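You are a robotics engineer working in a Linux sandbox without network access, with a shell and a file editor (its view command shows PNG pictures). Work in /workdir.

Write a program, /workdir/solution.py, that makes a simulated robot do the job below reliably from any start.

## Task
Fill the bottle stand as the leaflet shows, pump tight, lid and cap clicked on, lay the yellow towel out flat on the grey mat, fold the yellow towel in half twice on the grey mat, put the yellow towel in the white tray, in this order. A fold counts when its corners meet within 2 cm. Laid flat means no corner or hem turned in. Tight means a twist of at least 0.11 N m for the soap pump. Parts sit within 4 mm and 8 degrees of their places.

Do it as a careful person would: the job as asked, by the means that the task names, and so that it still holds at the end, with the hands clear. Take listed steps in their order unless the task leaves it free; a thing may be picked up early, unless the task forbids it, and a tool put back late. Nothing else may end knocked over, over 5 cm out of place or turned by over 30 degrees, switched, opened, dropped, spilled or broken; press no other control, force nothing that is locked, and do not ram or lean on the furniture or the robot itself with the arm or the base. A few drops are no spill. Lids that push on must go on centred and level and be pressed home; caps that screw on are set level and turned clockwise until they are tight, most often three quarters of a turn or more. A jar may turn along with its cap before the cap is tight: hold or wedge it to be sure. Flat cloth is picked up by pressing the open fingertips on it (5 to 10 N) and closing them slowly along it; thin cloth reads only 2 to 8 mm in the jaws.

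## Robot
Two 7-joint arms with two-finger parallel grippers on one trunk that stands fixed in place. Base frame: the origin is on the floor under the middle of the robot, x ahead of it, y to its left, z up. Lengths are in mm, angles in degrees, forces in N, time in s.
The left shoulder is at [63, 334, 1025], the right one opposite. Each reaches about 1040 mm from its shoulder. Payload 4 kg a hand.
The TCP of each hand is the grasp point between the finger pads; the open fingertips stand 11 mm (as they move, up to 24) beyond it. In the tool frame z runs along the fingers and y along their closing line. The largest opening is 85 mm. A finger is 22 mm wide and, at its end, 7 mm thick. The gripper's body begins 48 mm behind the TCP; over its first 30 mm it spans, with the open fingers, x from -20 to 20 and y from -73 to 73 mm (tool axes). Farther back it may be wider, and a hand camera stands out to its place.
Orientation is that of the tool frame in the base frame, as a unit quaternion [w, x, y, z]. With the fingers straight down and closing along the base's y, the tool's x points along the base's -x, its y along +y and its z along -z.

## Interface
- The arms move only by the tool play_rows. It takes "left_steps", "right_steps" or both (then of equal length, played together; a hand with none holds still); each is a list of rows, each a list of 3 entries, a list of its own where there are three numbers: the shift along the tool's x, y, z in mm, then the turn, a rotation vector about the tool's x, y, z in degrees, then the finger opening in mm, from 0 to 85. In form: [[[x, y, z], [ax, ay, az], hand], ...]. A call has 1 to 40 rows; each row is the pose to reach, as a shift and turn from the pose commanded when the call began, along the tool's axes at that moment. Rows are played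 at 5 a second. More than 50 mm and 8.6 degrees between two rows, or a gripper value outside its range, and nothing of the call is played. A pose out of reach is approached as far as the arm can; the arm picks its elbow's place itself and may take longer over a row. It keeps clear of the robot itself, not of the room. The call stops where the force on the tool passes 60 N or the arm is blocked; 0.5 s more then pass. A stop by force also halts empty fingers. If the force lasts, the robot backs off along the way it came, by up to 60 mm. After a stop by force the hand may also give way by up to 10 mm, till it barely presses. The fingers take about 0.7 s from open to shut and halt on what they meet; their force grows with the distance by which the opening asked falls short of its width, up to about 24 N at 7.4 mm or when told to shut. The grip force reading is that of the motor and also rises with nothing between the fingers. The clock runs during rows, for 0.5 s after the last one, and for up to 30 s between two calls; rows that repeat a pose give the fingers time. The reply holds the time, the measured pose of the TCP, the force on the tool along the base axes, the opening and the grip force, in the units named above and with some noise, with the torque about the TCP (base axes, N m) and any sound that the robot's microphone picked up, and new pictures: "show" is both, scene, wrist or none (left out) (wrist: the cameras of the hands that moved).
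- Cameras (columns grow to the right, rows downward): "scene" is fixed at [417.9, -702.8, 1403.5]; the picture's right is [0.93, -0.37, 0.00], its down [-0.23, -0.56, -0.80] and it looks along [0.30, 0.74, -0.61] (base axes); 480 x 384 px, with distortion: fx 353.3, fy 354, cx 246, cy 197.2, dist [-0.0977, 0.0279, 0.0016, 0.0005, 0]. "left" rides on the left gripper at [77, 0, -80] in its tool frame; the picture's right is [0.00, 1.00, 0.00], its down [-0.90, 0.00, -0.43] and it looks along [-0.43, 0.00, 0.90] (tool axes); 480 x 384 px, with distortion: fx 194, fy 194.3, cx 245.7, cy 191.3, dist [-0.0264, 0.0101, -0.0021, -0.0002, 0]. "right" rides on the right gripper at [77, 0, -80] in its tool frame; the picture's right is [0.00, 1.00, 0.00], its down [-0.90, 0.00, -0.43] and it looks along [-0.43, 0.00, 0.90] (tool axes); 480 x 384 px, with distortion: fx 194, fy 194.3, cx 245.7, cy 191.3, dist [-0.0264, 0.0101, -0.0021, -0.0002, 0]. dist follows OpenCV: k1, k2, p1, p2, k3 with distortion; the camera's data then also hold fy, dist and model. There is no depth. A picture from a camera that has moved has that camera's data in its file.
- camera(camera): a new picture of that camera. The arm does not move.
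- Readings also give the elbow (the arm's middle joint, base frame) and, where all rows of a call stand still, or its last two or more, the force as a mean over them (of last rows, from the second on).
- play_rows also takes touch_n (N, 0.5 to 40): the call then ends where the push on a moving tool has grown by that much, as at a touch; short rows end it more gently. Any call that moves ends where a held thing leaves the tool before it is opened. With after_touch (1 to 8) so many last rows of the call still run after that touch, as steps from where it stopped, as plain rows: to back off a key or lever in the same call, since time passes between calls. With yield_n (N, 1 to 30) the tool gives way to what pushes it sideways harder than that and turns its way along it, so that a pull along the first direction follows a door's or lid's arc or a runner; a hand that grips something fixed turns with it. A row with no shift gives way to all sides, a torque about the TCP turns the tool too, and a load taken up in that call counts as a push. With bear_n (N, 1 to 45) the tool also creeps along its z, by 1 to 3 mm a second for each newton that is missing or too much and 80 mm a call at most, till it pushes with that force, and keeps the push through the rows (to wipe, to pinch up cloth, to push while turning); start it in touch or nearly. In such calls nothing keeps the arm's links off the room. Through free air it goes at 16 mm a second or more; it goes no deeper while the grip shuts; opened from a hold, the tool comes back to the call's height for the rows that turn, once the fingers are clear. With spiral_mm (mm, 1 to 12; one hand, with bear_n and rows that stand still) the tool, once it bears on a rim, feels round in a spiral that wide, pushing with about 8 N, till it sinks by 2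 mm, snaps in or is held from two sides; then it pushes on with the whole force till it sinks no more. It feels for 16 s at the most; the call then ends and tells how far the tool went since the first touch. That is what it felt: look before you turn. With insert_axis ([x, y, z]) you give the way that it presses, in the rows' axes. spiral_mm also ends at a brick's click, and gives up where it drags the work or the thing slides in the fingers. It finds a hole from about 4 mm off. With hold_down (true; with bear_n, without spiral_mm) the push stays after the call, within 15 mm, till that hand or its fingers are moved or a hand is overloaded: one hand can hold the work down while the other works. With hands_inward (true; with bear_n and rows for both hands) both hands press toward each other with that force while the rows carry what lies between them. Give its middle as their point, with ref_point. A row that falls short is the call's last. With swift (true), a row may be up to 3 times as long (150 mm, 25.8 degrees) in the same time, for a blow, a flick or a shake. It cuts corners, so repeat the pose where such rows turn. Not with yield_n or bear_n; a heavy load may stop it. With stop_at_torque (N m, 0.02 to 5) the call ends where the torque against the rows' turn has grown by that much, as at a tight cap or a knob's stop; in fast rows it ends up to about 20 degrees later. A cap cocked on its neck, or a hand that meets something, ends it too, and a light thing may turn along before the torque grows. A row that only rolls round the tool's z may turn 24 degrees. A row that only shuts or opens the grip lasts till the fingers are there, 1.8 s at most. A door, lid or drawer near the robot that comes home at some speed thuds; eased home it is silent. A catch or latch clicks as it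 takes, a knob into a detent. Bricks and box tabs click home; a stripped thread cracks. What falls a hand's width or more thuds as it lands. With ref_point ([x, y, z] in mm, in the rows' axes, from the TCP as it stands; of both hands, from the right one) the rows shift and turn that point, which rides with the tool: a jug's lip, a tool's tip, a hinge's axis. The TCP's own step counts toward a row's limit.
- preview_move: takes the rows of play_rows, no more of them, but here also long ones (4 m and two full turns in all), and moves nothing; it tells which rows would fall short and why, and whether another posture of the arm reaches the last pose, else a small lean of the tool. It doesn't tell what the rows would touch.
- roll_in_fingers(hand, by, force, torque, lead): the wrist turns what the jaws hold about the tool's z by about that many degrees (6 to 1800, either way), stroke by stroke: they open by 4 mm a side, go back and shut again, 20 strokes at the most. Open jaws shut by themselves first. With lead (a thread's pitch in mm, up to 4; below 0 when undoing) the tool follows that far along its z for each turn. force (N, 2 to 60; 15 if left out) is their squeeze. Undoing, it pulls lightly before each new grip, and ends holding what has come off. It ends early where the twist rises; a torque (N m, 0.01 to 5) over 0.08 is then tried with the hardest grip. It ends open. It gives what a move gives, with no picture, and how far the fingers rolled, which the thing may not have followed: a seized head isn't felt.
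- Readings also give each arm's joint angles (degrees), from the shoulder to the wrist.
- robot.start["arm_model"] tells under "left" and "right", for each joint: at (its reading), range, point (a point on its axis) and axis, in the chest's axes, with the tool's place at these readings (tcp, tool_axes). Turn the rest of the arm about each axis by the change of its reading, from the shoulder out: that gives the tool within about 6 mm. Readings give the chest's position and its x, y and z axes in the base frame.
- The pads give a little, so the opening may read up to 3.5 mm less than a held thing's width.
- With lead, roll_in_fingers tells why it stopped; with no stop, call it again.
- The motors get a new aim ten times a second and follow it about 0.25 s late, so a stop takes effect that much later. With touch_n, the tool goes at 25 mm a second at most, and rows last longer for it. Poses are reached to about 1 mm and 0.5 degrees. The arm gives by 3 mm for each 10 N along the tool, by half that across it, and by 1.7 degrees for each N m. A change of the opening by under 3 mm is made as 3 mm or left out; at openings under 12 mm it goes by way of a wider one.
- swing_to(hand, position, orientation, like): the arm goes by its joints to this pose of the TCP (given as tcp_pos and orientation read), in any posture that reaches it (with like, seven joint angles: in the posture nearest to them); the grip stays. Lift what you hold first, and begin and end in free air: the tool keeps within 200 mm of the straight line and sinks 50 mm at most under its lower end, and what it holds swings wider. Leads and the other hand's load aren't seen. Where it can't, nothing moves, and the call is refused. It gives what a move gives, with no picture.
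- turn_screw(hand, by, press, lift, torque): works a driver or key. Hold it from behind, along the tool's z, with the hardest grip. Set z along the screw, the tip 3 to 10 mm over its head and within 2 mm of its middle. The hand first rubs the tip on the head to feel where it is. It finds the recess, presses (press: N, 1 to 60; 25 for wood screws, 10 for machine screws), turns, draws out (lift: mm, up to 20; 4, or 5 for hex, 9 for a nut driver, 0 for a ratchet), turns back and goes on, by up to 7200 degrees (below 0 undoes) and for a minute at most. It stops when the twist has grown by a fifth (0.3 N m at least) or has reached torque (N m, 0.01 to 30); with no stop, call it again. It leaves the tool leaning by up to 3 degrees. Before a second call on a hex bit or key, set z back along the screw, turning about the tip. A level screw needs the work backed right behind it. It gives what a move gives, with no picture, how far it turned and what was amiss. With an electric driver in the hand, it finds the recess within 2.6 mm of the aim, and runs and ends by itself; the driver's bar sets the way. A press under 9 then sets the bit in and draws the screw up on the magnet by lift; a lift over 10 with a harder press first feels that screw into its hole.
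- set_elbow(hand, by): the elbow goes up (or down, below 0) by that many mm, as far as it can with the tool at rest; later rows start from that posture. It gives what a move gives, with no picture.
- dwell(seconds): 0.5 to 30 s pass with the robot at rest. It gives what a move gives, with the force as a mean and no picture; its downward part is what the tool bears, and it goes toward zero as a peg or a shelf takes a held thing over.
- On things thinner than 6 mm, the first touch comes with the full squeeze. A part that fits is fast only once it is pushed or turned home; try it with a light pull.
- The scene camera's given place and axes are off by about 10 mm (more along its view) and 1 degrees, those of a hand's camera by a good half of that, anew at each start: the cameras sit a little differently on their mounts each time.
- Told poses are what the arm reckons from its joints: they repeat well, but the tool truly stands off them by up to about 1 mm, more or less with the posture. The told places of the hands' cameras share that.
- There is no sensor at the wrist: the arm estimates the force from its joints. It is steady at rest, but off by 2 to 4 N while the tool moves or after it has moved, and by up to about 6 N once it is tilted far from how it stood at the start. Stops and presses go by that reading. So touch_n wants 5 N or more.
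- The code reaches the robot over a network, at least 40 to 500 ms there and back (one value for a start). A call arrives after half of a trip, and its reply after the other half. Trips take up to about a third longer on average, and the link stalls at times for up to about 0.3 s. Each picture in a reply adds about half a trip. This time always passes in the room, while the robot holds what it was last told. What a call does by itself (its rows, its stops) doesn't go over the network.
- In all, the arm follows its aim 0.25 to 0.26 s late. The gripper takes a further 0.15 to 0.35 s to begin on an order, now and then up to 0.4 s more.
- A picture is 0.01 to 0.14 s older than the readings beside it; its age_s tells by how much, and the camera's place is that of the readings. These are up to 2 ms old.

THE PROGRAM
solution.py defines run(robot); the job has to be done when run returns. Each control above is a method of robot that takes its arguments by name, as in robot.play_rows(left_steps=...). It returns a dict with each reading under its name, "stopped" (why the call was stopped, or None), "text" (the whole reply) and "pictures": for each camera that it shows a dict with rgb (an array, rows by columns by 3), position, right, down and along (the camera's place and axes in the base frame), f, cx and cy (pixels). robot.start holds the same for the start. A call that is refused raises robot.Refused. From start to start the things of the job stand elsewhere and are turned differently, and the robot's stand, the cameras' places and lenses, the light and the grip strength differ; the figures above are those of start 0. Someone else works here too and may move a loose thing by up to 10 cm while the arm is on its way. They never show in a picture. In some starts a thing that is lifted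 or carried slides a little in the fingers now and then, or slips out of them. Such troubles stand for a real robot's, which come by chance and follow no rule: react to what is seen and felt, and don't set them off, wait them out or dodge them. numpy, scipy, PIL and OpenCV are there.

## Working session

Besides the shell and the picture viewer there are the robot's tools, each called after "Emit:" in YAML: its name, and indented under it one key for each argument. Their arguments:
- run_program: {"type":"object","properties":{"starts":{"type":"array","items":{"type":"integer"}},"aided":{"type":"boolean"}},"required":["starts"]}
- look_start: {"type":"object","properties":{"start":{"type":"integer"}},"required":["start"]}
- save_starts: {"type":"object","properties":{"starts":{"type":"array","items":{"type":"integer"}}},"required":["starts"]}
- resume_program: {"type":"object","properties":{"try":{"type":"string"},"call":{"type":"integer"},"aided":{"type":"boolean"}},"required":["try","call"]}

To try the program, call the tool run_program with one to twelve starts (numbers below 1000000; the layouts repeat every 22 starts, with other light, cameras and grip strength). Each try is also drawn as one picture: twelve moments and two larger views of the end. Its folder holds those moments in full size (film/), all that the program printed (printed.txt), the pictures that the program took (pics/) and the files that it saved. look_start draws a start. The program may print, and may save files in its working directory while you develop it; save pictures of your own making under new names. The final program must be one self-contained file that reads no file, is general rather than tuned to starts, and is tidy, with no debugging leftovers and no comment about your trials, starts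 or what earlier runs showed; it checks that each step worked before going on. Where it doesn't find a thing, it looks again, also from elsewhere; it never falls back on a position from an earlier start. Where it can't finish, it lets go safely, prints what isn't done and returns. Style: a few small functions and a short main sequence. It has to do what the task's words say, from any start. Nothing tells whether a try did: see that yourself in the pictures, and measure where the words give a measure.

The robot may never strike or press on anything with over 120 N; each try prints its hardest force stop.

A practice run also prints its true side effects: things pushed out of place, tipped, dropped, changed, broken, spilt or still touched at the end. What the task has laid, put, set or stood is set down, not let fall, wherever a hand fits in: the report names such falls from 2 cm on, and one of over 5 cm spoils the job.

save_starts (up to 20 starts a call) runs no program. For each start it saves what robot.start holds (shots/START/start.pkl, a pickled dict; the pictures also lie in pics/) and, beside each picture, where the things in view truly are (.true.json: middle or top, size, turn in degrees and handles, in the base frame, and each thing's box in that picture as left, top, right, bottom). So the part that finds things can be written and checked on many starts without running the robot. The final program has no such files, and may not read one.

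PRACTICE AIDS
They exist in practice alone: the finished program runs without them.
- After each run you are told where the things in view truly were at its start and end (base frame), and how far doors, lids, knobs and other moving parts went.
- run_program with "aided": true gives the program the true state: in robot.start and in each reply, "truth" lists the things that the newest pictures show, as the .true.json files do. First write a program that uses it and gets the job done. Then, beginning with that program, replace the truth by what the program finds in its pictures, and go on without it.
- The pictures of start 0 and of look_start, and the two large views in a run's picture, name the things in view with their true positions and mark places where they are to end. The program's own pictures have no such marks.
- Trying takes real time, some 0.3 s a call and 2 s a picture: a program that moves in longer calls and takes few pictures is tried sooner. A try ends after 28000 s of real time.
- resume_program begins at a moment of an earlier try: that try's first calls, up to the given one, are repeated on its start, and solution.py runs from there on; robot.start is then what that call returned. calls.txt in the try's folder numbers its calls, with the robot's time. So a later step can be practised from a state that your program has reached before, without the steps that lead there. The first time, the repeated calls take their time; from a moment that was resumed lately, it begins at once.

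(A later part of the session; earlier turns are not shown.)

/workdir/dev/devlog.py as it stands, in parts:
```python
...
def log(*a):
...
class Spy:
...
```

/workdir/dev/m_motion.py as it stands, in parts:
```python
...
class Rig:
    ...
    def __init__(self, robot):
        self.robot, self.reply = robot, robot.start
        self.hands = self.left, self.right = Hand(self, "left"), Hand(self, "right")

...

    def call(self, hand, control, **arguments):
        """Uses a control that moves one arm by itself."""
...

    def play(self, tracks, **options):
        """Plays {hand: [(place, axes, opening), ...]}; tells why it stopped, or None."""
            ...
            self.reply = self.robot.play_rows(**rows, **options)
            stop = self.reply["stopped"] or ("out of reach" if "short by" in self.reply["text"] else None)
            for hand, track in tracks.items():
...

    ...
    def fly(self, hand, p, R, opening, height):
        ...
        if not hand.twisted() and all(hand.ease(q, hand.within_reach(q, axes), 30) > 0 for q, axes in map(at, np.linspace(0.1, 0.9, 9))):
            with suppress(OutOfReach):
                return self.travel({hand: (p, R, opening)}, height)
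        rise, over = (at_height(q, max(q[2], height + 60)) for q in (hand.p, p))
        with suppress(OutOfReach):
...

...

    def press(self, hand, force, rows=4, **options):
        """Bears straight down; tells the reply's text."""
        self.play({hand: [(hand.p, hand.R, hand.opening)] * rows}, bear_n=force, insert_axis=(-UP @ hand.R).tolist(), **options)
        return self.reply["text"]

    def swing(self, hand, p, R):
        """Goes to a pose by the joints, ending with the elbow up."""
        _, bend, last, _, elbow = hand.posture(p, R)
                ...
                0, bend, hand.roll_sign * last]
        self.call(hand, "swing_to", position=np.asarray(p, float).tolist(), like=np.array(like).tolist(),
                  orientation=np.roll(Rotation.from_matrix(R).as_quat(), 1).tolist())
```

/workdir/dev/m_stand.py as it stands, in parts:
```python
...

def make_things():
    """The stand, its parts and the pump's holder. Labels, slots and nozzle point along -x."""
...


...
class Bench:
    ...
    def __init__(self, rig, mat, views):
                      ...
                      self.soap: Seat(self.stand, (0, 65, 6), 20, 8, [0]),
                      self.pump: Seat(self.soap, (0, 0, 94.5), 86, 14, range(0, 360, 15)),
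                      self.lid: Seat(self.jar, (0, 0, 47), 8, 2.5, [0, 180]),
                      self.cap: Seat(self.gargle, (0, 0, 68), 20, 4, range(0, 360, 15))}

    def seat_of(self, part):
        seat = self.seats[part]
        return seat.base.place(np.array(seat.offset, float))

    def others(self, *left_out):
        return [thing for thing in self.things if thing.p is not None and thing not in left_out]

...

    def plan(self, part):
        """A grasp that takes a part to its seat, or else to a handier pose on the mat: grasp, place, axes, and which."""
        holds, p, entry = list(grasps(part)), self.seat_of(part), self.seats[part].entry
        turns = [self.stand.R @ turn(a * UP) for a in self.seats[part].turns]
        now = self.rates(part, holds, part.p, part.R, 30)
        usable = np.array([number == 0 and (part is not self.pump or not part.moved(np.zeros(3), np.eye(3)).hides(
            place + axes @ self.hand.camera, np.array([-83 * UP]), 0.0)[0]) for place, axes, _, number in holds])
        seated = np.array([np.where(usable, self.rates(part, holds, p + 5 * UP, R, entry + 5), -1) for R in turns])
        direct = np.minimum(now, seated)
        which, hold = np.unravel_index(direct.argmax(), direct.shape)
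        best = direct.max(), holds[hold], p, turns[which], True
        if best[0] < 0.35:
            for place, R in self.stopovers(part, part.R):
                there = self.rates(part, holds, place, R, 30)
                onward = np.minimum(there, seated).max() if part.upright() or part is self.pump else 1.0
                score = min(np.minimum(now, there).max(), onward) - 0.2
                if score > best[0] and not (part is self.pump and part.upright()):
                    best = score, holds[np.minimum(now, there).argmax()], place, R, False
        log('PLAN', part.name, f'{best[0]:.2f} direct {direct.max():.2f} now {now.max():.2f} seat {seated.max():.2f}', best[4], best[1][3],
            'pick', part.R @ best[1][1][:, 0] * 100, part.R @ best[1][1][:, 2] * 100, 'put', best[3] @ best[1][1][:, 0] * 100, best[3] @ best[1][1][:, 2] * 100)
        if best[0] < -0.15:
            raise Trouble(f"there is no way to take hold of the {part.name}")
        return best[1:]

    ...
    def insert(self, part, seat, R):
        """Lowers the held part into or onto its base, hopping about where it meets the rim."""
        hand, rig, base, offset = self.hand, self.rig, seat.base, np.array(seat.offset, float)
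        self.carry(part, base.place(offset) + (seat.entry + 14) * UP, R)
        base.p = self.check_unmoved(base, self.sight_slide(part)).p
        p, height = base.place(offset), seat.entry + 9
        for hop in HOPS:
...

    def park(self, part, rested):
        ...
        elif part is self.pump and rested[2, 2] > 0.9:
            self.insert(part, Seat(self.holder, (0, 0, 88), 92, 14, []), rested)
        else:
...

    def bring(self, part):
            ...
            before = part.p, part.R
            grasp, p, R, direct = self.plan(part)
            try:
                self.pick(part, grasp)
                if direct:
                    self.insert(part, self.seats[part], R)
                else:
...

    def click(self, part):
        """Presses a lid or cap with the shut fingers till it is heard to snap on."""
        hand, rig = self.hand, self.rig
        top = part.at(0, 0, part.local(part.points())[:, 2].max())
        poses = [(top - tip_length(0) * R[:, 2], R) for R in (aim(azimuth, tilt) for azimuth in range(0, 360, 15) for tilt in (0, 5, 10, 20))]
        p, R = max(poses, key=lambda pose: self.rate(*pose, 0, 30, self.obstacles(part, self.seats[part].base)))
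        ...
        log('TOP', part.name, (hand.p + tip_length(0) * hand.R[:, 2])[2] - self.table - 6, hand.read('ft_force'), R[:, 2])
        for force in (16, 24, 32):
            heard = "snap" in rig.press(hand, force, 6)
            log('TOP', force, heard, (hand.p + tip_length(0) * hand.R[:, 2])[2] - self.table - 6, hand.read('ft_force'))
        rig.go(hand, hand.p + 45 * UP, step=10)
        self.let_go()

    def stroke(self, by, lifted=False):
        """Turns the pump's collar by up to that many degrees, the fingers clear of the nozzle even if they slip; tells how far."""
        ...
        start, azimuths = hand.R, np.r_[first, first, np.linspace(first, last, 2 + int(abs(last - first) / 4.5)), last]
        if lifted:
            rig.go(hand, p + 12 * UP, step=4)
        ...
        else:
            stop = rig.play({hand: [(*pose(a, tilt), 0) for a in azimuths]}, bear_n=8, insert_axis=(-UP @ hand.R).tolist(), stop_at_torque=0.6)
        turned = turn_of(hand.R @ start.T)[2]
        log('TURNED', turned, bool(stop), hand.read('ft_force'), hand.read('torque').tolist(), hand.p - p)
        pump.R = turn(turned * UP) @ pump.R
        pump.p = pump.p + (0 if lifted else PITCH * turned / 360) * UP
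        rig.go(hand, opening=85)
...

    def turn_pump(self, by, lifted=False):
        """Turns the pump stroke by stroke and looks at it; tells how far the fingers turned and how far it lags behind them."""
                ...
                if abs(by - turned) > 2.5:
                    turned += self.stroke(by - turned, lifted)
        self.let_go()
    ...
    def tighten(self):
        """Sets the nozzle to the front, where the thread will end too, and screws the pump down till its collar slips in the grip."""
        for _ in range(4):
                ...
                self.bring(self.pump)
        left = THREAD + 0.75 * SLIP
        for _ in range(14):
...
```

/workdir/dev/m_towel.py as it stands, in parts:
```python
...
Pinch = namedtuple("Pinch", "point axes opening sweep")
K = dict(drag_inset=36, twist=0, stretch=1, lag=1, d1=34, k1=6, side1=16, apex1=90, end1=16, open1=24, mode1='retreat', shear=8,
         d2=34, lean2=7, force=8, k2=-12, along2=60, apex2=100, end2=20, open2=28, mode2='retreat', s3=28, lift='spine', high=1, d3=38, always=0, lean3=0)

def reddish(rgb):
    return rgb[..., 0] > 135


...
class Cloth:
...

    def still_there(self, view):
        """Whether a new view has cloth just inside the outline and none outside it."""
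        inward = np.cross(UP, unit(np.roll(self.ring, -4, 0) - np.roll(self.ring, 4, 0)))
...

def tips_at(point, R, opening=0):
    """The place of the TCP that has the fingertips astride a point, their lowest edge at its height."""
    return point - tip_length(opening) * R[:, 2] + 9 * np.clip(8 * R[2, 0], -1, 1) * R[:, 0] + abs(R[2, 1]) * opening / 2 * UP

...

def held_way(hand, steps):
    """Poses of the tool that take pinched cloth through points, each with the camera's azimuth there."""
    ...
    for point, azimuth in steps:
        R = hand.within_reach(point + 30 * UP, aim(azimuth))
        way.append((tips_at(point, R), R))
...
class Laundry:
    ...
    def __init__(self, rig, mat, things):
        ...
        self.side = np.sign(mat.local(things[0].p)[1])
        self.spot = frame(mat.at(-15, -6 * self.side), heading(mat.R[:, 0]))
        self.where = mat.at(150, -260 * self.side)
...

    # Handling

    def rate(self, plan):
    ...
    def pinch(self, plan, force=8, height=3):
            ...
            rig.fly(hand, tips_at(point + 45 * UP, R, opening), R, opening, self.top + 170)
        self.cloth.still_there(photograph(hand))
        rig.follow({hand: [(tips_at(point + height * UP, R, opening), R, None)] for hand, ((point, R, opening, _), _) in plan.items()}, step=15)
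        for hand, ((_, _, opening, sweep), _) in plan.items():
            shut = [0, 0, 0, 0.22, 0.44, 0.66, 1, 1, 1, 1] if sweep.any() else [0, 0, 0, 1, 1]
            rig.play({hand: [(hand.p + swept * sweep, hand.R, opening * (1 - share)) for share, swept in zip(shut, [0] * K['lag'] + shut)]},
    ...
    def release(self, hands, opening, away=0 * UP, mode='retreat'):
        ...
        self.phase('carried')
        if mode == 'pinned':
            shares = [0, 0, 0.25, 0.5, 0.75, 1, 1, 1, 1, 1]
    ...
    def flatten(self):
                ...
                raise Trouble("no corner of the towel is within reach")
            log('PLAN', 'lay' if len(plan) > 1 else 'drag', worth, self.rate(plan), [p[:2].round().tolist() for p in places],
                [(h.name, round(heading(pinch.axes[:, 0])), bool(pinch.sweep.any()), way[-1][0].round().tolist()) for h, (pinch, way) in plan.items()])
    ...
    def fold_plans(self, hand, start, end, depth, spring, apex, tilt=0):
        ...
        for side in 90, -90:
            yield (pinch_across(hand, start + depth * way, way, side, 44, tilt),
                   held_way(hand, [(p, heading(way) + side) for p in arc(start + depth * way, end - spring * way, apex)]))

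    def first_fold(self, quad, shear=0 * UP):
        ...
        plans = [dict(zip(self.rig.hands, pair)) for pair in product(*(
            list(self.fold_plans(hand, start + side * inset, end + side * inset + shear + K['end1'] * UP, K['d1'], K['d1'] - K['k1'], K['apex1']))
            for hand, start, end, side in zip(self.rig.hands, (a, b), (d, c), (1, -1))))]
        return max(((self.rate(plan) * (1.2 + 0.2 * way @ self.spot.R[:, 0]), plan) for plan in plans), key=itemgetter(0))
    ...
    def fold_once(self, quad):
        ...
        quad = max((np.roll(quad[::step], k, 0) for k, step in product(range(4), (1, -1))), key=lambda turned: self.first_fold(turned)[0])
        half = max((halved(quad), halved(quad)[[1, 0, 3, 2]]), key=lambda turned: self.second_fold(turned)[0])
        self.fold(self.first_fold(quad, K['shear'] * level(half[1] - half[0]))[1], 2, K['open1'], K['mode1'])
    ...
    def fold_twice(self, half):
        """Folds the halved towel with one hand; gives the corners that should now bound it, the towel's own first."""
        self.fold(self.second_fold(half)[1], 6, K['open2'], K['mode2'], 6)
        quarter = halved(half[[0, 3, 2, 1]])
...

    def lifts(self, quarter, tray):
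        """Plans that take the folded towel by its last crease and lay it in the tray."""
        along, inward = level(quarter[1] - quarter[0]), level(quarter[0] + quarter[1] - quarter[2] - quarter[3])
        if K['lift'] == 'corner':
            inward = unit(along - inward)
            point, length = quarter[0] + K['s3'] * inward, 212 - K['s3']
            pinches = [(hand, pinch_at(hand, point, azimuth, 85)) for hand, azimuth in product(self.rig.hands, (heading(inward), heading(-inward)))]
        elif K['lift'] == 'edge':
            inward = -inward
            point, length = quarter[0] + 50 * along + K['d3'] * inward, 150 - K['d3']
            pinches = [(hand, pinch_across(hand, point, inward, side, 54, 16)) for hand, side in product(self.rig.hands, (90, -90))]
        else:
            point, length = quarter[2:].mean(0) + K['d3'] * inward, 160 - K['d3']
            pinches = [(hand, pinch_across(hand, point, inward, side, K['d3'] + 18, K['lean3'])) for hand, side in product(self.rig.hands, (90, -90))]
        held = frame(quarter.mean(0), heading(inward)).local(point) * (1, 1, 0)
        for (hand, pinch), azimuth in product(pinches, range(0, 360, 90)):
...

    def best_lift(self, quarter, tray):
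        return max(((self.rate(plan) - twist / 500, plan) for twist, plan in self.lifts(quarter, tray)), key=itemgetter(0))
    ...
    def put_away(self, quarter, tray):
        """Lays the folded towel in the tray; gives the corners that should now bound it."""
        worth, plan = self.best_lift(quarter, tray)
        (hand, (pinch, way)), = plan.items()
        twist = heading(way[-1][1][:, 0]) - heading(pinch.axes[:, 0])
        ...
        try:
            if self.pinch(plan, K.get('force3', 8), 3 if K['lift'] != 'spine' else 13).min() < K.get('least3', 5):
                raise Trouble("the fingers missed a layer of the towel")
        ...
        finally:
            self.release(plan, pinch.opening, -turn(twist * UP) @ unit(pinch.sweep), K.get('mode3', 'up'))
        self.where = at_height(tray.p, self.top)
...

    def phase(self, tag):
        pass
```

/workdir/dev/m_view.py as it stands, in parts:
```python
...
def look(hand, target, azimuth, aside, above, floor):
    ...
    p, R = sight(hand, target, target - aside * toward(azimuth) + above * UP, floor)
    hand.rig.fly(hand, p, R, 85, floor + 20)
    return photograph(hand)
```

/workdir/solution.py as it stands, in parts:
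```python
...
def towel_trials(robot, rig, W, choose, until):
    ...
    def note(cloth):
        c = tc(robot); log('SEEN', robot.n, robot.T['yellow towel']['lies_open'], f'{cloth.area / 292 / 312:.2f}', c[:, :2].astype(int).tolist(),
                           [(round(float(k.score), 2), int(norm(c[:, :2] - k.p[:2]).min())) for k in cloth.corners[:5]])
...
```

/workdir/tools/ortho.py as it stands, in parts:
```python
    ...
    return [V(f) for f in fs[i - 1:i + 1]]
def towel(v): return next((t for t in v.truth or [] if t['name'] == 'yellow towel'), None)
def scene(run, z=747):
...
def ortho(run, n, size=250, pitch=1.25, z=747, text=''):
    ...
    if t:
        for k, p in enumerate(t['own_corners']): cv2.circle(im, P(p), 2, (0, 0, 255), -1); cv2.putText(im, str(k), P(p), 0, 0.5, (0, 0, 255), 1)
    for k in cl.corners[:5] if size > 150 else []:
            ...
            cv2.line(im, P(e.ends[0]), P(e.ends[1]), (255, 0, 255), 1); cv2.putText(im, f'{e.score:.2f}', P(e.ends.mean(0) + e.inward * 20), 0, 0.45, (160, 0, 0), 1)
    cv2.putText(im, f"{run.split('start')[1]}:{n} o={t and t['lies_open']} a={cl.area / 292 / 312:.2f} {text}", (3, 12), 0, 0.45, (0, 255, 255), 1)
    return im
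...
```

```bash
cd /workdir; python3 - <<'E'
import json,numpy as np
for st in (0,8,3,14,16,5,21,2,7,18):
    last=seen=None
    for l in open(f'runs/021_start{st}/log.txt'):
        if l.startswith('PLAN fold') and "'left'" in l and "'right'" in l: last=l.strip()[10:]
        if l.startswith('PINCH'): pw=l.strip()[6:].replace("'",'').replace('left: ','').replace('right: ','')
        if l[:3]=='F1 ':
            d=json.loads(l[3:]); b=np.array(d['before'])[:,:2]; a=np.array(d['after'])[:,:2]; w=np.array(d['want'])
            print(st,d['v'],d['ids'],last.replace("'",'').replace('left','L').replace('right','R').replace(', ',','),pw,'fixed seen-true',(w[:2]-b[:2]).tolist(),'res',(a[2:]-a[:2]).tolist())
E
```

```text
0 B [0, 3] 0.32 4.71 [(L,95,0,6),(R,92,0,20)] {4.3, 4.7} fixed seen-true [[3, -2], [1, 0]] res [[8, 17], [1, 8]]
0 C [2, 3] 0.33 -1.93 [(L,88,0,10),(R,91,0,18)] {4.7, 4.3} fixed seen-true [[4, 0], [5, 1]] res [[11, 30], [-7, 0]]
8 C [1, 0] 0.33 -2.57 [(L,87,0,14),(R,86,0,18)] {4.3, 4.3} fixed seen-true [[6, -2], [3, 2]] res [[2, 15], [-1, 4]]
8 D [2, 1] 0.33 -3.84 [(L,86,0,14),(R,88,0,18)] {3.2, 3.2} fixed seen-true [[4, -3], [2, -5]] res [[0, 29], [-17, 2]]
3 D [0, 3] 0.33 1.8 [(L,92,0,8),(R,90,0,18)] {3.8, 5.9} fixed seen-true [[-1, -2], [-1, -1]] res [[9, 16], [2, 10]]
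3 A [0, 3] 0.34 0.8 [(L,91,0,10),(R,92,0,16)] {5.6, 3.8} fixed seen-true [[-2, -6], [0, 0]] res [[4, 9], [1, 1]]
14 B [1, 0] 0.33 -1.17 [(L,89,0,12),(R,87,0,18)] {4.1, 4.4} fixed seen-true [[4, -4], [2, 1]] res [[9, 11], [4, 2]]
16 C [0, 3] 0.33 0.7 [(L,91,0,10),(R,90,0,18)] {3.8, 3.8} fixed seen-true [[2, -1], [4, 3]] res [[11, 17], [-2, 5]]
16 D [3, 0] 0.3 9.25 [(L,99,0,8),(R,102,0,24)] {2.8, 6.6} fixed seen-true [[3, -2], [3, 0]] res [[13, 7], [7, 1]]
5 D [0, 3] 0.32 1.1 [(L,91,0,20),(R,90,0,10)] {4.3, 4.9} fixed seen-true [[4, -1], [4, 1]] res [[26, 13], [11, 1]]
5 A [0, 3] 0.32 0.71 [(L,-89,0,20),(R,92,0,10)] {4.3, 4.3} fixed seen-true [[2, 0], [6, 4]] res [[13, 15], [2, -2]]
21 A [2, 3] 0.29 -134.44 [(L,-44,12,28),(R,-46,0,0)] {2.3, 5.1} fixed seen-true [[0, -3], [-1, -3]] res [[6, 19], [-12, 14]]
2 B [0, 3] 0.3 3.05 [(L,93,0,14),(R,95,0,24)] {4.0, 4.4} fixed seen-true [[8, -3], [5, 3]] res [[19, 19], [9, 2]]
7 C [0, 3] 0.34 0.75 [(L,91,0,8),(R,90,0,16)] {4.1, 4.3} fixed seen-true [[3, -4], [4, 0]] res [[-1, 12], [-3, 7]]
7 D [3, 0] 0.33 0.22 [(L,90,0,12),(R,-89,0,18)] {4.1, 3.2} fixed seen-true [[2, -2], [21, 3]] res [[9, 5], [24, -8]]
18 A [2, 3] 0.28 -132.1 [(L,-42,12,30),(R,-42,0,0)] {4.0, 6.0} fixed seen-true [[2, -3], [1, -5]] res [[11, 14], [1, 12]]
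```

```bash
cd /workdir; cat runs/021_start*/log.txt | grep ^STILL | awk '{print $3}' | sort -n | awk '{a[NR]=$1} END{for(i=1;i<=10;i++) printf "%s ", a[int(NR*i/10)]; print "n="NR; for(i=NR-14;i<=NR;i++) printf "%s ",a[i]; print ""}'; grep -n "HEADROOM *[,=]" dev/m_things.py | head -3; sed -n '/^def calibrate/,$p' dev/m_things.py; cat tools/plantest.py; cat tools/build.sh
```

```text
0.07 0.11 0.14 0.15 0.18 0.2 0.23 0.26 0.33 0.47 n=154
0.35 0.38 0.38 0.38 0.41 0.42 0.42 0.43 0.43 0.44 0.46 0.46 0.46 0.47 0.47 
6:HEADROOM = 155.0
99:    rig, floor, bearing = hand.rig, mat.p[2] + HEADROOM, hand.bearing(mat.p)
def calibrate(hand, mat):
    """Finds how a hand's camera sits and tints, and where the mat lies, from the mat's edges and a touch on it."""
    rig, floor, bearing = hand.rig, mat.p[2] + HEADROOM, hand.bearing(mat.p)
    corner = min((mat.at(a, b) for a, b in product((-140, 140), repeat=2)), key=lambda p: norm(p - hand.shoulder))
    views = [look(hand, target, bearing + azimuth, aside, above, floor) for target, azimuth, aside, above in (
        (mat.p, 0, 110, 380), (mat.p, 45, 140, 340), (mat.p, -45, 140, 340), (corner, -100, 20, 270), (corner, 100, 20, 270))]
    hand.gain = hand.gain * MAT_GREY / np.median([view.colours(mat.grid(120, 30)) for view in views], (0, 1, 2))
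    mount = [6, 6, 6, 0.6, 0.6, 0.6]
    seen, hand.mount = fit(mat, views, [20, 20, 10, 0.01, 0.01, 3, *mount], reaches=(20, 8, 3, 2))
    if seen < 0.45:
        raise Trouble("the mat's edges are not to be seen")
    spot_on_mat = (corner + mat.p) / 2 + tip_length(0) * UP
    rig.fly(hand, spot_on_mat + 16 * UP, aim(hand.bearing(corner)), 0, floor)
    rig.feel(hand, spot_on_mat - 16 * UP)
    log('TOUCH', hand.pose()[0][2] - tip_length(0), hand.read('ft_force'), mat.p)
    mat.p = at_height(mat.p, hand.pose()[0][2] - tip_length(0))
    rig.go(hand, spot_on_mat + 40 * UP)
    hand.mount = fit(mat, views, [5, 5, 0.01, 0.01, 0.01, 1, *mount], reaches=(8, 3, 2))[1]
    return views
import sys,time,types; sys.path.insert(0,'/workdir/tools')
from ortho import *
ns['log']=lambda *a: print('   ',*a) if a[0][:4]=='PLAN' else None; globals().update(ns)
class Stop(Exception): pass
def setup(n):
    s,T=shot(n); rig=Rig(types.SimpleNamespace(start=s))
    mat=frame(T['grey mat']['top'],T['grey mat']['yaw']+90)
    things=make_things(); stand,soap,jar,gargle,cap,lid,pump,holder=things
    stand.p=at_height(mat.at(45,323),740); stand.R=mat.R
    for t,o in ((soap,(0,65,6)),(jar,(0,-2.5,6)),(gargle,(0,-69,6)),(cap,(0,-69,74)),(pump,(0,65,95))): t.p=stand.place(np.array(o,float)); t.R=mat.R
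    Laundry.find_tray=lambda s: None; W=Laundry(rig,mat,[stand,soap,jar,gargle,cap,pump]); W.walls.p=W.tray.p=at_height(T['white tray']['top'],740); W.walls.R=W.tray.R=turn(T['white tray']['yaw']*UP)
    return W,T
def stop(plan): raise Stop
if __name__=='__main__':
  for n in (0,5,18,2):
    W,T=setup(n); print('START',n,W.tray.p,T['white tray']['yaw'])
    quad=np.array([W.spot.at(a*146,b*156,3) for a,b in ((-1,-1),(1,-1),(1,1),(-1,1))])
    W.pinch=lambda plan,*a: np.array([5.5 if a and a[0]<6 else 9.]); W.release=lambda *a: None; W.carry=lambda ways: print('      ',[(h.name,w[-1][0].round().tolist(),round(angle_between(w[-1][1][:,2],-UP))) for h,w in ways.items()])
    t0=time.time(); K.update(lift='spine',high=1); half=W.fold_once(quad); qu=W.fold_twice(half); print('    %.1f s'%(time.time()-t0))
    for K['lift'],K['high'] in ('spine',1),('spine',0),('edge',1):
        q2=W.put_away(qu,W.tray); 
    K.update(lift='spine',high=1); q3=W.put_away(q2,frame(W.mat.at(-20,75),heading(W.mat.R[:,0]))); h=W.unfold(q3); W.unfold(half)
cd /workdir; x=$1; cat dev/m_geometry.py dev/m_motion.py dev/m_view.py dev/m_things.py dev/m_stand.py $(ls dev/m_towel.py dev/m_main.py 2>/dev/null) dev/devlog.py dev/xt.py dev/$x.py > solution.py; python3 -m py_compile solution.py && wc -l solution.py
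```

```bash
cd /workdir; cp -r dev dev_021 && python3 - <<'E'
import re
def sub(path, pairs):
    t=open(path).read()
    for a,b in pairs:
        assert t.count(a)==1,(path,a,t.count(a)); t=t.replace(a,b)
    open(path,'w').write(t)
def cut(t,a,b): i=t.index(a); return t[i:t.index(b,i)]
t=open('dev/m_motion.py').read()
sub('dev/m_motion.py',[
 (cut(t,'''        self.call(hand, "swing_to"''','''.tolist())\n''')+'.tolist())\n', '''        goal = dict(position=np.asarray(p, float).tolist(), orientation=np.roll(Rotation.from_matrix(R).as_quat(), 1).tolist())
        for attempt in range(4):
            with suppress(self.robot.Refused):
                self.reply = self.robot.swing_to(hand=hand.name, **goal, **({"like": np.array(like).tolist()} if attempt < 3 else {}))
                hand.p, hand.R = hand.pose()
                return
            with suppress(OutOfReach):
                self.go(hand, hand.rest[0] + 50 * attempt * UP, hand.rest[1])
        raise OutOfReach("the arm finds no way")
'''),
 ('"""Goes to a pose by the joints, ending with the elbow up."""','"""Goes to a pose by the joints, ending with the elbow up; by way of its rest where there is no other."""'),
 (cut(t,'    def call(self','    def play('),''),
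 ('self.robot, self.reply = robot, robot.start','self.robot, self.reply, self.snaps = robot, robot.start, 0'),
 ('''            stop = self.reply["stopped"] or''','''            self.snaps += "snap" in self.reply["text"]\n            stop = self.reply["stopped"] or'''),
 ('''    def press(self, hand, force, rows=4, **options):
        """Bears straight down; tells the reply's text."""''','''    def press(self, hand, force, rows=4):
        """Bears straight down."""'''),
 ('''.tolist(), **options)\n        return self.reply["text"]''','.tolist())'),
])
sub('dev/m_view.py',[("    hand.rig.fly(hand, p, R, 85, floor + 20)\n","    with suppress(OutOfReach):\n        hand.rig.fly(hand, p, R, 85, floor + 20)\n")])
t=open('dev/m_stand.py').read()
sub('dev/m_stand.py',[
 ("self.pump: Seat(self.soap, (0, 0, 94.5), 86, 14, range(0, 360, 15)),","self.pump: Seat(self.soap, (0, 0, 94.5), 86, 14, [0]),"),
 ("range(0, 360, 15))}\n","range(0, 360, 15))}\n        self.rack = Seat(self.holder, (0, 0, 88), 92, 14, range(-150, 181, 30))\n"),
 (cut(t,"    def seat_of(","    def others"),'''    def seat_of(self, part):
        return place_of(self.seats[part])

'''),
 ("def make_things():",'''def place_of(seat):
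    return seat.base.place(np.array(seat.offset, float))


def make_things():'''),
 (cut(t,"    def plan(self, part)","        log('PLAN'"),'''    def plan(self, part):
        """A grasp that takes a part to its seat, or else to a handier pose in the holder or on the mat: grasp, place, axes, seat."""
        holds, own = list(grasps(part)), part.moved(np.zeros(3), np.eye(3))
        goals = [(seat, self.stand.R @ turn(a * UP), (seat is self.rack) * (0.2 + abs(a) / 2000))
                 for seat in [self.seats[part]] + [self.rack] * (part is self.pump and self.holder.p is not None) for a in seat.turns]
        now = self.rates(part, holds, part.p, part.R, 30)
        usable = np.array([number == 0 and not (part is self.pump and own.hides(place + axes @ self.hand.camera, np.array([-83 * UP]), 0.0)[0])
                           for place, axes, _, number in holds])
        seated = np.array([np.where(usable, self.rates(part, holds, place_of(seat) + 5 * UP, R, seat.entry + 5), -1) for seat, R, _ in goals])
        detours = np.array([[detour] for *_, detour in goals])
        direct = np.minimum(now, seated) - detours
        which, hold = np.unravel_index(direct.argmax(), direct.shape)
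        seat, R, _ = goals[which]
        best = direct.max(), holds[hold], place_of(seat), R, seat
        if best[0] < 0.35 and not (part is self.pump and part.upright()):
            for place, R in self.stopovers(part, part.R):
                there = self.rates(part, holds, place, R, 30)
                onward = (np.minimum(there, seated) - detours).max() if part.upright() or part is self.pump else 1.0
                score = min(np.minimum(now, there).max(), onward) - 0.2
                if score > best[0]:
                    best = score, holds[np.minimum(now, there).argmax()], place, R, None
'''),
 ("seat {seated.max():.2f}', best[4], best[1][3],","seat {seated[0].max():.2f}', best[4] and best[4].base.name, best[1][3],"),
 ("self.insert(part, Seat(self.holder, (0, 0, 88), 92, 14, []), rested)","self.insert(part, self.rack, rested)"),
 ("hand, rig, base, offset = self.hand, self.rig, seat.base, np.array(seat.offset, float)\n        self.carry(part, base.place(offset) +","hand, rig, base = self.hand, self.rig, seat.base\n        self.carry(part, place_of(seat) +"),
 ("p, height = base.place(offset), seat.entry + 9","p, height = place_of(seat), seat.entry + 9"),
 ("grasp, p, R, direct = self.plan(part)","grasp, p, R, seat = self.plan(part)"),
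 ("                if direct:\n                    self.insert(part, self.seats[part], R)","                if seat:\n                    self.insert(part, seat, R)"),
 (cut(t,"        for force in (16, 24, 32)","        rig.go(hand, hand.p + 45"),'''        for force in (16, 24, 32, 42):
            rig.press(hand, force, 6)
            log('TOP', force, rig.snaps - snaps, (hand.p + tip_length(0) * hand.R[:, 2])[2] - self.table - 6, hand.read('ft_force'))
            if rig.snaps > snaps:
                break
'''),
 ("    def click(self, part):\n        \"\"\"Presses a lid or cap with the shut fingers till it is heard to snap on.\"\"\"\n        hand, rig = self.hand, self.rig\n",
  "    def click(self, part):\n        \"\"\"Sets a lid or cap on and presses it with the shut fingers till it is heard to snap.\"\"\"\n        hand, rig, snaps = self.hand, self.rig, self.rig.snaps\n        self.bring(part)\n"),
 ("def stroke(self, by, lifted=False)","def stroke(self, by)"),
 (cut(t,"        if lifted:","        turned = turn_of(hand.R"),'''        stop = rig.play({hand: [(*pose(a, tilt), 0) for a in azimuths]}, bear_n=8, insert_axis=(-UP @ hand.R).tolist(), stop_at_torque=0.6)\n'''),
 ("(0 if lifted else PITCH * turned / 360) * UP","PITCH * turned / 360 * UP"),
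 ("def turn_pump(self, by, lifted=False)","def turn_pump(self, by)"),("self.stroke(by - turned, lifted)","self.stroke(by - turned)"),
 (cut(t,'        """Sets the nozzle to the front',"        left = THREAD"),'''        """Sets the pump on with its nozzle to the front, where the thread ends too, and screws it down till its collar slips in the grip."""
        self.bring(self.pump)
'''),
])
t=open('dev/m_towel.py').read()
sub('dev/m_towel.py',[
 (cut(t,"\n    def still_there","\n\ndef tips_at"),""),
 ("        self.cloth.still_there(photograph(hand))\n",""),
 (cut(t,"K = dict(","\n\ndef reddish"),"""K = dict(drag_inset=36, twist=0, stretch=1, lag=1, d1=34, k1=2, skew1=3, side1=16, apex1=90, end1=16, open1=44, mode1='up', shear=6,
         d2=34, lean2=9, force=8, k2=-9, along2=50, apex2=100, end2=24, open2=34, mode2='retreat', always=0,
         px=20, py=20, phi=45, open3=85, force3=12, drag3=25, mode3='spread', least3=5)
"""),
 ("    # Handling\n",'''    def close_corner(self, hand, corner, height=3):
        """A corner of the outline as a close view shows it."""
        view = look(hand, corner, hand.bearing(corner), 15, 210, self.top + 105)
        corners = Cloth([view], frame(self.mat.p + height * UP, heading(self.mat.R[:, 0])), self.tray).corners
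        nearest = min((found.p for found in corners), key=lambda p: norm(p - corner), default=0 * UP)
        self.mark(corner, nearest)
        if norm(nearest - corner) > 22:
            raise Trouble("the towel has moved")
        return nearest

    # Handling
'''),
 ("    def phase(self, tag):\n        pass","    def phase(self, tag):\n        pass\n\n    def mark(self, far, near):\n        pass"),
 ("shut = [0, 0, 0, 0.22, 0.44, 0.66, 1, 1, 1, 1] if sweep.any() else [0, 0, 0, 1, 1]","shut = [0] * int(3 + height / 5) + ([0.22, 0.44, 0.66, 1, 1, 1, 1] if sweep.any() or opening > 50 else [1, 1])"),
 (cut(t,"        if mode == 'pinned':","        else:"),'''        if mode == 'spread':
            for hand in hands:
                self.rig.play({hand: [(hand.p, hand.R, share * opening) for share in (0, 0, 0, 0, 0.2, 0.4, 0.6, 0.8, 1, 1)]},
                              bear_n=K.get('spread3', 6), insert_axis=(-UP @ hand.R).tolist())
'''),
 ("list(self.fold_plans(hand, start + side * inset, end + side * inset + shear + K['end1'] * UP, K['d1'], K['d1'] - K['k1'], K['apex1']))",
  "list(self.fold_plans(hand, start + side * inset, end + side * inset + shear + K['end1'] * UP, K['d1'],\n                                 K['d1'] - K['k1'] + K['skew1'] * side * np.sign(shear @ inset), K['apex1']))"),
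 ("        half = max((halved(quad), halved(quad)[[1, 0, 3, 2]])","        for k in 3, 2, 0, 1:\n            quad[k] = self.close_corner(self.rig.hands[k in (1, 2)], quad[k])\n        half = max((halved(quad), halved(quad)[[1, 0, 3, 2]])"),
 ("        self.fold(self.second_fold(half)[1], 6,","        hand, = self.second_fold(half)[1]\n        self.stow(self.rig.other(hand))\n        half = np.array([self.close_corner(hand, p, 8) for p in half[1::-1]][::-1] + [*half[2:]])\n        self.fold(self.second_fold(half)[1], 6,"),
 (cut(t,"    def lifts(","    def best_lift"),'''    def lifts(self, quarter, tray):
        """Plans that take the folded towel near its own corners and lay it in the tray."""
        to_spine, to_crease = level(quarter[3] - quarter[0]), level(quarter[1] - quarter[0])
        point = quarter[0] + K['px'] * to_spine + K['py'] * to_crease
        closing, inward, length = np.array([to_spine, to_crease]).T @ toward(K['phi'])[:2], level(quarter[2] - point), norm(quarter[2] - point)
        pinches = [(hand, pinch_at(hand, point, heading(closing) + side, K['open3'])) for hand, side in product(self.rig.hands, (90, -90))]
        for (hand, pinch), azimuth in product(pinches, range(0, 360, 90)):
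            twist = wrap(heading(tray.R[:, 0]) + azimuth - heading(to_spine))
            end = at_height(tray.p, self.top + 10) + turn(twist * UP) @ (point - quarter.mean(0))
            down = descent(end, turn(twist * UP) @ inward, length, K['drag3'])
            lifted, top = point + 0.6 * length * inward + (length + 50) * UP, at_height(down[0], self.top + length + 50)
            steps = [(point + 15 * inward + 60 * UP, 0), (lifted, 0), *((lifted + (top - lifted) * s, s) for s in (0.25, 0.5, 0.75, 1, 1, 1)), *((p, 1) for p in down)]
            yield abs(twist), {hand: (pinch, held_way(hand, [(p, heading(pinch.axes[:, 0]) + share * twist) for p, share in steps]))}

'''),
 ("        worth, plan = self.best_lift(quarter, tray)\n","        hand, = self.best_lift(quarter, tray)[1]\n        self.stow(self.rig.other(hand))\n        quarter = np.array([self.close_corner(hand, quarter[0], 14), *quarter[1:]])\n        worth, plan = self.best_lift(quarter, tray)\n"),
 ("if self.pinch(plan, K.get('force3', 8), 3 if K['lift'] != 'spine' else 13).min() < K.get('least3', 5):","if self.pinch(plan, K['force3'], 20).min() < K['least3']:"),
 ("-turn(twist * UP) @ unit(pinch.sweep), K.get('mode3', 'up'))","0 * UP, K['mode3'])"),
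])
E
cat > dev/xt.py <<'E'
def run(robot):
    robot = Spy(robot); rig = robot.rig = Rig(robot)
    try: job(robot, rig)
    except TimeoutError: log('TIME')
    except Exception: log(traceback.format_exc())

def begin(robot, rig):
    for h in rig.hands: rig.swing(h, *h.rest)
    mat, views = find_mat(rig), []
    for hand in reversed(rig.hands):
        if norm(hand.shoulder - mat.p) < 900:
            views += calibrate(hand, mat); rig.fly(hand, *hand.rest, 85, mat.p[2] + 190)
            log('MAT', mat.p, heading(mat.R[:, 0]), hand.mount.round(2).tolist(), hand.gain.round(2).tolist())
    return mat, Bench(rig, mat, views)

def bottles(robot, rig, B, parts=None):
    B.survey()
    for part in parts or (B.jar, B.gargle, B.soap): B.bring(part)
    try: B.tighten()
    except Trouble as e: log('TROUBLE', e); B.let_go()
    for part in () if parts else (B.lid, B.cap):
        B.click(part); B.inspect(part)

def tc(robot): return np.array(robot.T['yellow towel']['own_corners'])

def towel_trials(robot, rig, W, choose, until):
    P = {}
    def note(cloth):
        c = tc(robot); log('SEEN', robot.n, robot.T['yellow towel']['lies_open'], f'{cloth.area / 292 / 312:.2f}', c[:, :2].astype(int).tolist(),
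                           [(round(float(k.score), 2), int(norm(c[:, :2] - k.p[:2]).min())) for k in cloth.corners[:5]])
    def phase(tag):
        if K.get('phase') == 'fold' and tag != 'opened': robot.camera(camera='scene'); P[tag] = tc(robot)
    def mark(far, near):
        c = tc(robot); q = c[norm(c - far).argmin()]; m = np.array(robot.T['yellow towel']['centre'])
        s = np.sign(W.mat.local(q) - W.mat.local(m))[:2]
        log('MARK', robot.n, int(far[2] - 744), (((far - q) @ W.mat.R)[:2] * s).round().astype(int).tolist(), (((near - q) @ W.mat.R)[:2] * s).round().astype(int).tolist(), s.astype(int).tolist())
    def check():
        if rig.reply['time_s'] > until: raise TimeoutError
    W.phase = phase; W.mark = mark; W.note = lambda cloth: (note(cloth), K.get('phase') == 'flat' and check())
    rnd = np.random.RandomState(START); trial = move = 0
    spread = lambda c: int(norm(c[:, None, :2] - c[None, :, :2]).max())
    def local(origin, x, y):
        F = frame(at_height(origin, 744), heading(x)); s = np.sign(F.R[:, 1] @ y)
        return lambda p: (F.local(np.asarray(p)) * (1, s, 1)).round().astype(int)
    stack = lambda c, q: local(c[0], q[0] + q[1] - q[2] - q[3], q[0] - q[1])
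    def dump(tag, L, order, states, **more):
        log(tag, json.dumps(dict(n=robot.n, t=rig.reply['time_s'], **more, **{k: L(c[order]).tolist() for k, c in states.items()})))
    while True:
        trial += 1
        pick = choose(rnd, trial); K.update(pick); log('TRIAL', trial, rig.reply['time_s'], pick)
        try:
            K['phase'] = 'flat'; quad = W.flatten(); c0 = tc(robot); K['phase'] = 'fold'; P.clear()
            want = W.fold_once(quad)
            half = W.see(8).bounds(want); c1 = tc(robot)
            L = local(want[:2].mean(0), want[0] + want[1] - want[2] - want[3], want[1] - want[0])
            l0 = L(c0); fix = sorted(np.argsort(l0[:, 0])[2:], key=lambda k: l0[k, 1]); mov = sorted(np.argsort(l0[:, 0])[:2], key=lambda k: l0[k, 1])
            dump('F1', L, fix + mov, dict(before=c0, **P, after=c1), v=pick['v1'], seen=L(half)[:, :2].tolist(), want=L(want)[:, :2].tolist(), ids=[int(k) for k in mov])
            if norm(c1[mov] - c1[fix]).max() > 45: continue
            for again in range(3):
                P.clear()
                try: want = W.fold_twice(half); break
                except Trouble as e:
                    log('TROUBLE', e); half = W.see(8).bounds(half); c1 = tc(robot)
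            else: continue
            quarter = W.see(14, 280).bounds(want); c2 = tc(robot)
            L = local(want[0], want[0] + want[1] - want[2] - want[3], want[0] - want[1])
            k = int(L(c1[fix[1]])[0] > L(c1[fix[0]])[0]); order = [fix[k], mov[k], mov[1 - k], fix[1 - k]]
            dump('F2', L, order, dict(before=c1, **P, after=c2), v=pick['v2'], spread=spread(c2), seen=L(quarter)[:, :2].tolist(), want=L(want)[:, :2].tolist())
            while spread(c2) < 50:
                check(); name, lift = next_lift(move); K.update(lift); move += 1; P.clear()
                goal = frame(W.mat.at(-20, 20 * W.side), heading(W.mat.R[:, 0])) if not lift.get('tray') else W.tray
                L0 = stack(c2[order], quarter); before = L0(c2[order]); ok = True
                try: want = W.put_away(quarter, goal)
                except Trouble as e: log('TROUBLE', e); want = quarter; ok = False
                quarter = W.see(14, 280).bounds(want); s0, c2 = spread(c2), tc(robot)
                dump('F3', stack(c2[order], quarter), order, dict(after=c2, **{k: c for k, c in P.items() if k != 'pinched'}), v=name, ok=ok, spread=[s0, spread(c2)], before=before.tolist(),
                     pinched=L0(P['pinched'][order]).tolist() if P else None, off=goal.local(np.array(robot.T['yellow towel']['centre']))[:2].round().tolist(),
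                     top=robot.T['yellow towel']['top_z'], size=norm(quarter - np.roll(quarter, 1, 0)).round().tolist())
                if lift.get('tray') and ok: return
                if norm(quarter - np.roll(quarter, 1, 0)).max() > 190: break
        except Trouble as e:
            log('TROUBLE', e)
            if 'flat' in str(e) or 'seen' in str(e) or 'corner' in str(e): break
E
cat > dev/x13.py <<'E'

V1 = dict(A=dict(open1=24, mode1='retreat', k1=4), B=dict(open1=44, mode1='up', k1=0))
V2 = dict(A=dict(end2=22, open2=30, mode2='retreat', lean2=9, along2=50, k2=-8), B=dict(end2=24, open2=44, mode2='up', lean2=12, along2=35, k2=-10))
LIFTS = dict(a=(20, 20, 45, 85), b=(32, 32, 45, 85), c=(42, 42, 45, 70), d=(20, 20, 135, 85), e=(36, 36, 135, 85), f=(45, 25, 0, 70), g=(25, 45, 90, 70))
TOWELS = (0, 8, 3, 14, 16, 5, 21, 2, 7, 13)
def choose(r, trial):
    k = TOWELS.index(START) + trial
    return {**V1['AB'[k % 2]], **V2['AB'[k // 2 % 2]], 'v1': 'AB'[k % 2], 'v2': 'AB'[k // 2 % 2]}
def next_lift(move):
    k = TOWELS.index(START); name = 'adbecfg'[(k + move * (1 + k % 3)) % 7]; mode = ('spread', 'up')[(k // 7 + move) % 2]
    return name + mode[0], dict(zip(('px', 'py', 'phi', 'open3'), LIFTS[name]), mode3=mode)

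def job(robot, rig):
    mat, B = begin(robot, rig)
    if START not in TOWELS: return bottles(robot, rig, B, [B.soap])
    towel_trials(robot, rig, Laundry(rig, mat, [B.stand]), choose, 400)
E
sh tools/build.sh x13; python3 - <<'E'
t=open('/workdir/tools/plantest.py').read()
t=t[:t.index("    t0=time.time()")]+"""    W.close_corner=lambda h,c,z=3: c; W.stow=lambda *a: None
    t0=time.time(); half=W.fold_once(quad); qu=W.fold_twice(half); print('    %.1f s'%(time.time()-t0))
    for K['phi'] in 45,135: W.put_away(qu,W.tray); W.put_away(qu,frame(W.mat.at(-20,20),heading(W.mat.R[:,0])))
"""
open('/workdir/tools/plantest.py','w').write(t)
E
python3 tools/plantest.py 2>&1 | cut -c1-150; head -12 tools/ortho.py
```

```text
1797 solution.py
START 0 [ 632. -280.  740.] -87.0
    PLAN fold 0.336 1.177144885982063 [('left', 91, 0, 8), ('right', 91, 0, 16)]
       [('left', [814.0, 228.0, 787.0], 8), ('right', [805.0, -46.0, 787.0], 16)]
    PLAN fold 0.267553214107653 90.0 [('left', -6, 33, 6)]
       [('left', [801.0, 197.0, 796.0], 6)]
    2.5 s
    PLAN tray 0.30600000000000005 0.31200000000000006 left -45 16 3 [681.0, -219.0, 787.0]
       [('left', [681.0, -219.0, 787.0], 22)]
    PLAN tray 0.336 0.336 left -45 16 0 [748.0, 168.0, 785.0]
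       [('left', [748.0, 168.0, 785.0], 0)]
    PLAN tray 0.15572103319356098 0.161721033193561 right 45 48 3 [682.0, -219.0, 785.0]
       [('right', [682.0, -219.0, 785.0], 0)]
    PLAN tray 0.32000000000000006 0.32000000000000006 left -135 20 0 [748.0, 168.0, 785.0]
       [('left', [748.0, 168.0, 785.0], 0)]
START 5 [ 626. -435.  740.] -91.0
    PLAN fold 0.328 1.177144885982063 [('left', -89, 0, 18), ('right', 91, 0, 8)]
       [('left', [810.0, 24.0, 787.0], 18), ('right', [808.0, -250.0, 787.0], 8)]
    PLAN fold 0.32800000000000007 90.0 [('right', -1, 12, 18)]
       [('right', [798.0, -6.0, 797.0], 18)]
    2.8 s
    PLAN tray 0.12786774008790727 0.12986774008790727 left -45 24 0 [673.0, -369.0, 784.0]
       [('left', [673.0, -369.0, 784.0], 46)]
    PLAN tray 0.30400000000000005 0.30400000000000005 left -45 24 0 [750.0, -36.0, 787.0]
       [('left', [750.0, -36.0, 787.0], 12)]
    PLAN tray 0.2219214305756983 0.2239214305756983 right -135 28 -1 [680.0, -378.0, 785.0]
       [('right', [680.0, -378.0, 785.0], 0)]
    PLAN tray 0.288 0.288 right -135 28 0 [751.0, -27.0, 786.0]
       [('right', [751.0, -27.0, 786.0], 8)]
START 18 [ 182. -719.  740.] -138.0
    PLAN fold 0.288 -136.10170611520638 [('left', -46, 12, 28), ('right', -46, 0, 0)]
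       [('left', [301.0, -495.0, 788.0], 28), ('right', [487.0, -680.0, 787.0], 0)]
    PLAN fold 0.364 135.0 [('right', -135, 9, 0)]
       [('right', [336.0, -509.0, 795.0], 0)]
    2.7 s
    PLAN tray 0.28012182795784196 0.28612182795784197 right -90 8 -3 [103.0, -718.0, 785.0]
       [('right', [103.0, -718.0, 785.0], 0)]
    PLAN tray 0.36800000000000005 0.36800000000000005 right 90 8 0 [421.0, -488.0, 785.0]
       [('right', [421.0, -488.0, 785.0], 0)]
    PLAN tray 0.28012182795784 0.28612182795784 right 180 8 -3 [103.0, -718.0, 785.0]
       [('right', [103.0, -718.0, 785.0], 0)]
    PLAN tray 0.36800000000000005 0.36800000000000005 right 180 8 0 [421.0, -488.0, 785.0]
       [('right', [421.0, -488.0, 785.0], 0)]
START 2 [ 645. -245.  740.] -90.0
    PLAN fold 0.3360000000000001 1.177144885982063 [('left', 91, 0, 10), ('right', 91, 0, 16)]
       [('left', [813.0, 228.0, 787.0], 10), ('right', [805.0, -46.0, 787.0], 16)]
    PLAN fold 0.267553214107653 90.0 [('left', -6, 33, 8)]
       [('left', [802.0, 198.0, 796.0], 8)]
    2.7 s
    PLAN tray 0.32000000000000006 0.32000000000000006 left -45 16 0 [698.0, -188.0, 787.0]
       [('left', [698.0, -188.0, 787.0], 20)]
    PLAN tray 0.336 0.336 left -45 16 0 [748.0, 168.0, 785.0]
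       [('left', [748.0, 168.0, 785.0], 0)]
    PLAN tray 0.1617210331935606 0.1617210331935606 right 45 48 0 [698.0, -187.0, 785.0]
       [('right', [698.0, -187.0, 785.0], 0)]
    PLAN tray 0.32000000000000006 0.32000000000000006 left -135 20 0 [748.0, 168.0, 785.0]
       [('left', [748.0, 168.0, 785.0], 0)]
import sys, glob, cv2, numpy as np
sys.path.insert(0, '/workdir/dev')
from lib import *
ns = load('geometry', 'motion', 'view', 'things', 'stand', 'towel'); ns['log'] = lambda *a: None
def V(f):
    d = pk(f); return view_of(ns, f, d['mount'], d['gain'])
def pair(run, n):
    fs = sorted(glob.glob(f'/workdir/runs/{run}/v/*.pkl'), key=lambda f: int(f.split('/')[-1].split('_')[0])); i = next(k for k, f in enumerate(fs) if int(f.split('/')[-1].split('_')[0]) == n)
    return [V(f) for f in fs[i - 1:i + 1]]
def towel(v): return next((t for t in v.truth or [] if t['name'] == 'yellow towel'), None)
def scene(run, z=747):
    st = int(run.split('start')[1]) % 22; T = shot(st)[1]; tr = T['white tray']; m = T['grey mat']; m = m.get('centre') or m['top']
```

```bash
cd /workdir; python3 - <<'E'
def sub(path, pairs):
    t=open(path).read()
    for a,b in pairs:
        assert t.count(a)==1,(path,a,t.count(a)); t=t.replace(a,b)
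    open(path,'w').write(t)
sub('dev/m_towel.py',[
("def held_way(hand, steps):","def held_way(hand, steps, tilt=0):"),
("R = hand.within_reach(point + 30 * UP, aim(azimuth))","R = hand.within_reach(point + 30 * UP, aim(azimuth, tilt))"),
("""            yield (pinch_across(hand, start + depth * way, way, side, 44, tilt),
                   held_way(hand, [(p, heading(way) + side) for p in arc(start + depth * way, end - spring * way, apex)]))""",
"""            pinch = pinch_across(hand, start + depth * way, way, side, 44, tilt)
            yield pinch, held_way(hand, [(p, heading(way) + side) for p in arc(start + depth * way, end - spring * way, apex)],
                                  K['keep'] * np.degrees(np.arcsin(pinch.axes[2, 0])))"""),
("always=0,","always=0, keep=0,"),
("mat.at(-15, -6 * self.side)","mat.at(-22, -6 * self.side)"),
])
sub('dev/x13.py',[("k2=-8)","k2=-8, keep=0)"),("k2=-10)","k2=-10, keep=1)")])
E
sed -i 's/always=0, keep=0/always=0, keep=1/' dev/m_towel.py; python3 tools/plantest.py 2>&1 | grep -A1 "PLAN fold" | cut -c1-150 | head -9; sh tools/build.sh x13
```

```text
    PLAN fold 0.336 1.177144885982063 [('left', 91, 0, 8), ('right', 91, 0, 16)]
       [('left', [807.0, 228.0, 787.0], 8), ('right', [798.0, -46.0, 787.0], 16)]
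    PLAN fold 0.267553214107653 90.0 [('left', -6, 33, 32)]
       [('left', [784.0, 197.0, 796.0], 32)]
--
    PLAN fold 0.32800000000000007 1.177144885982063 [('left', -89, 0, 18), ('right', 91, 0, 6)]
       [('left', [803.0, 23.0, 787.0], 18), ('right', [801.0, -250.0, 787.0], 6)]
    PLAN fold 0.3372717648218525 90.0 [('right', -1, 10, 16)]
       [('right', [791.0, -5.0, 797.0], 16)]
1798 solution.py
```

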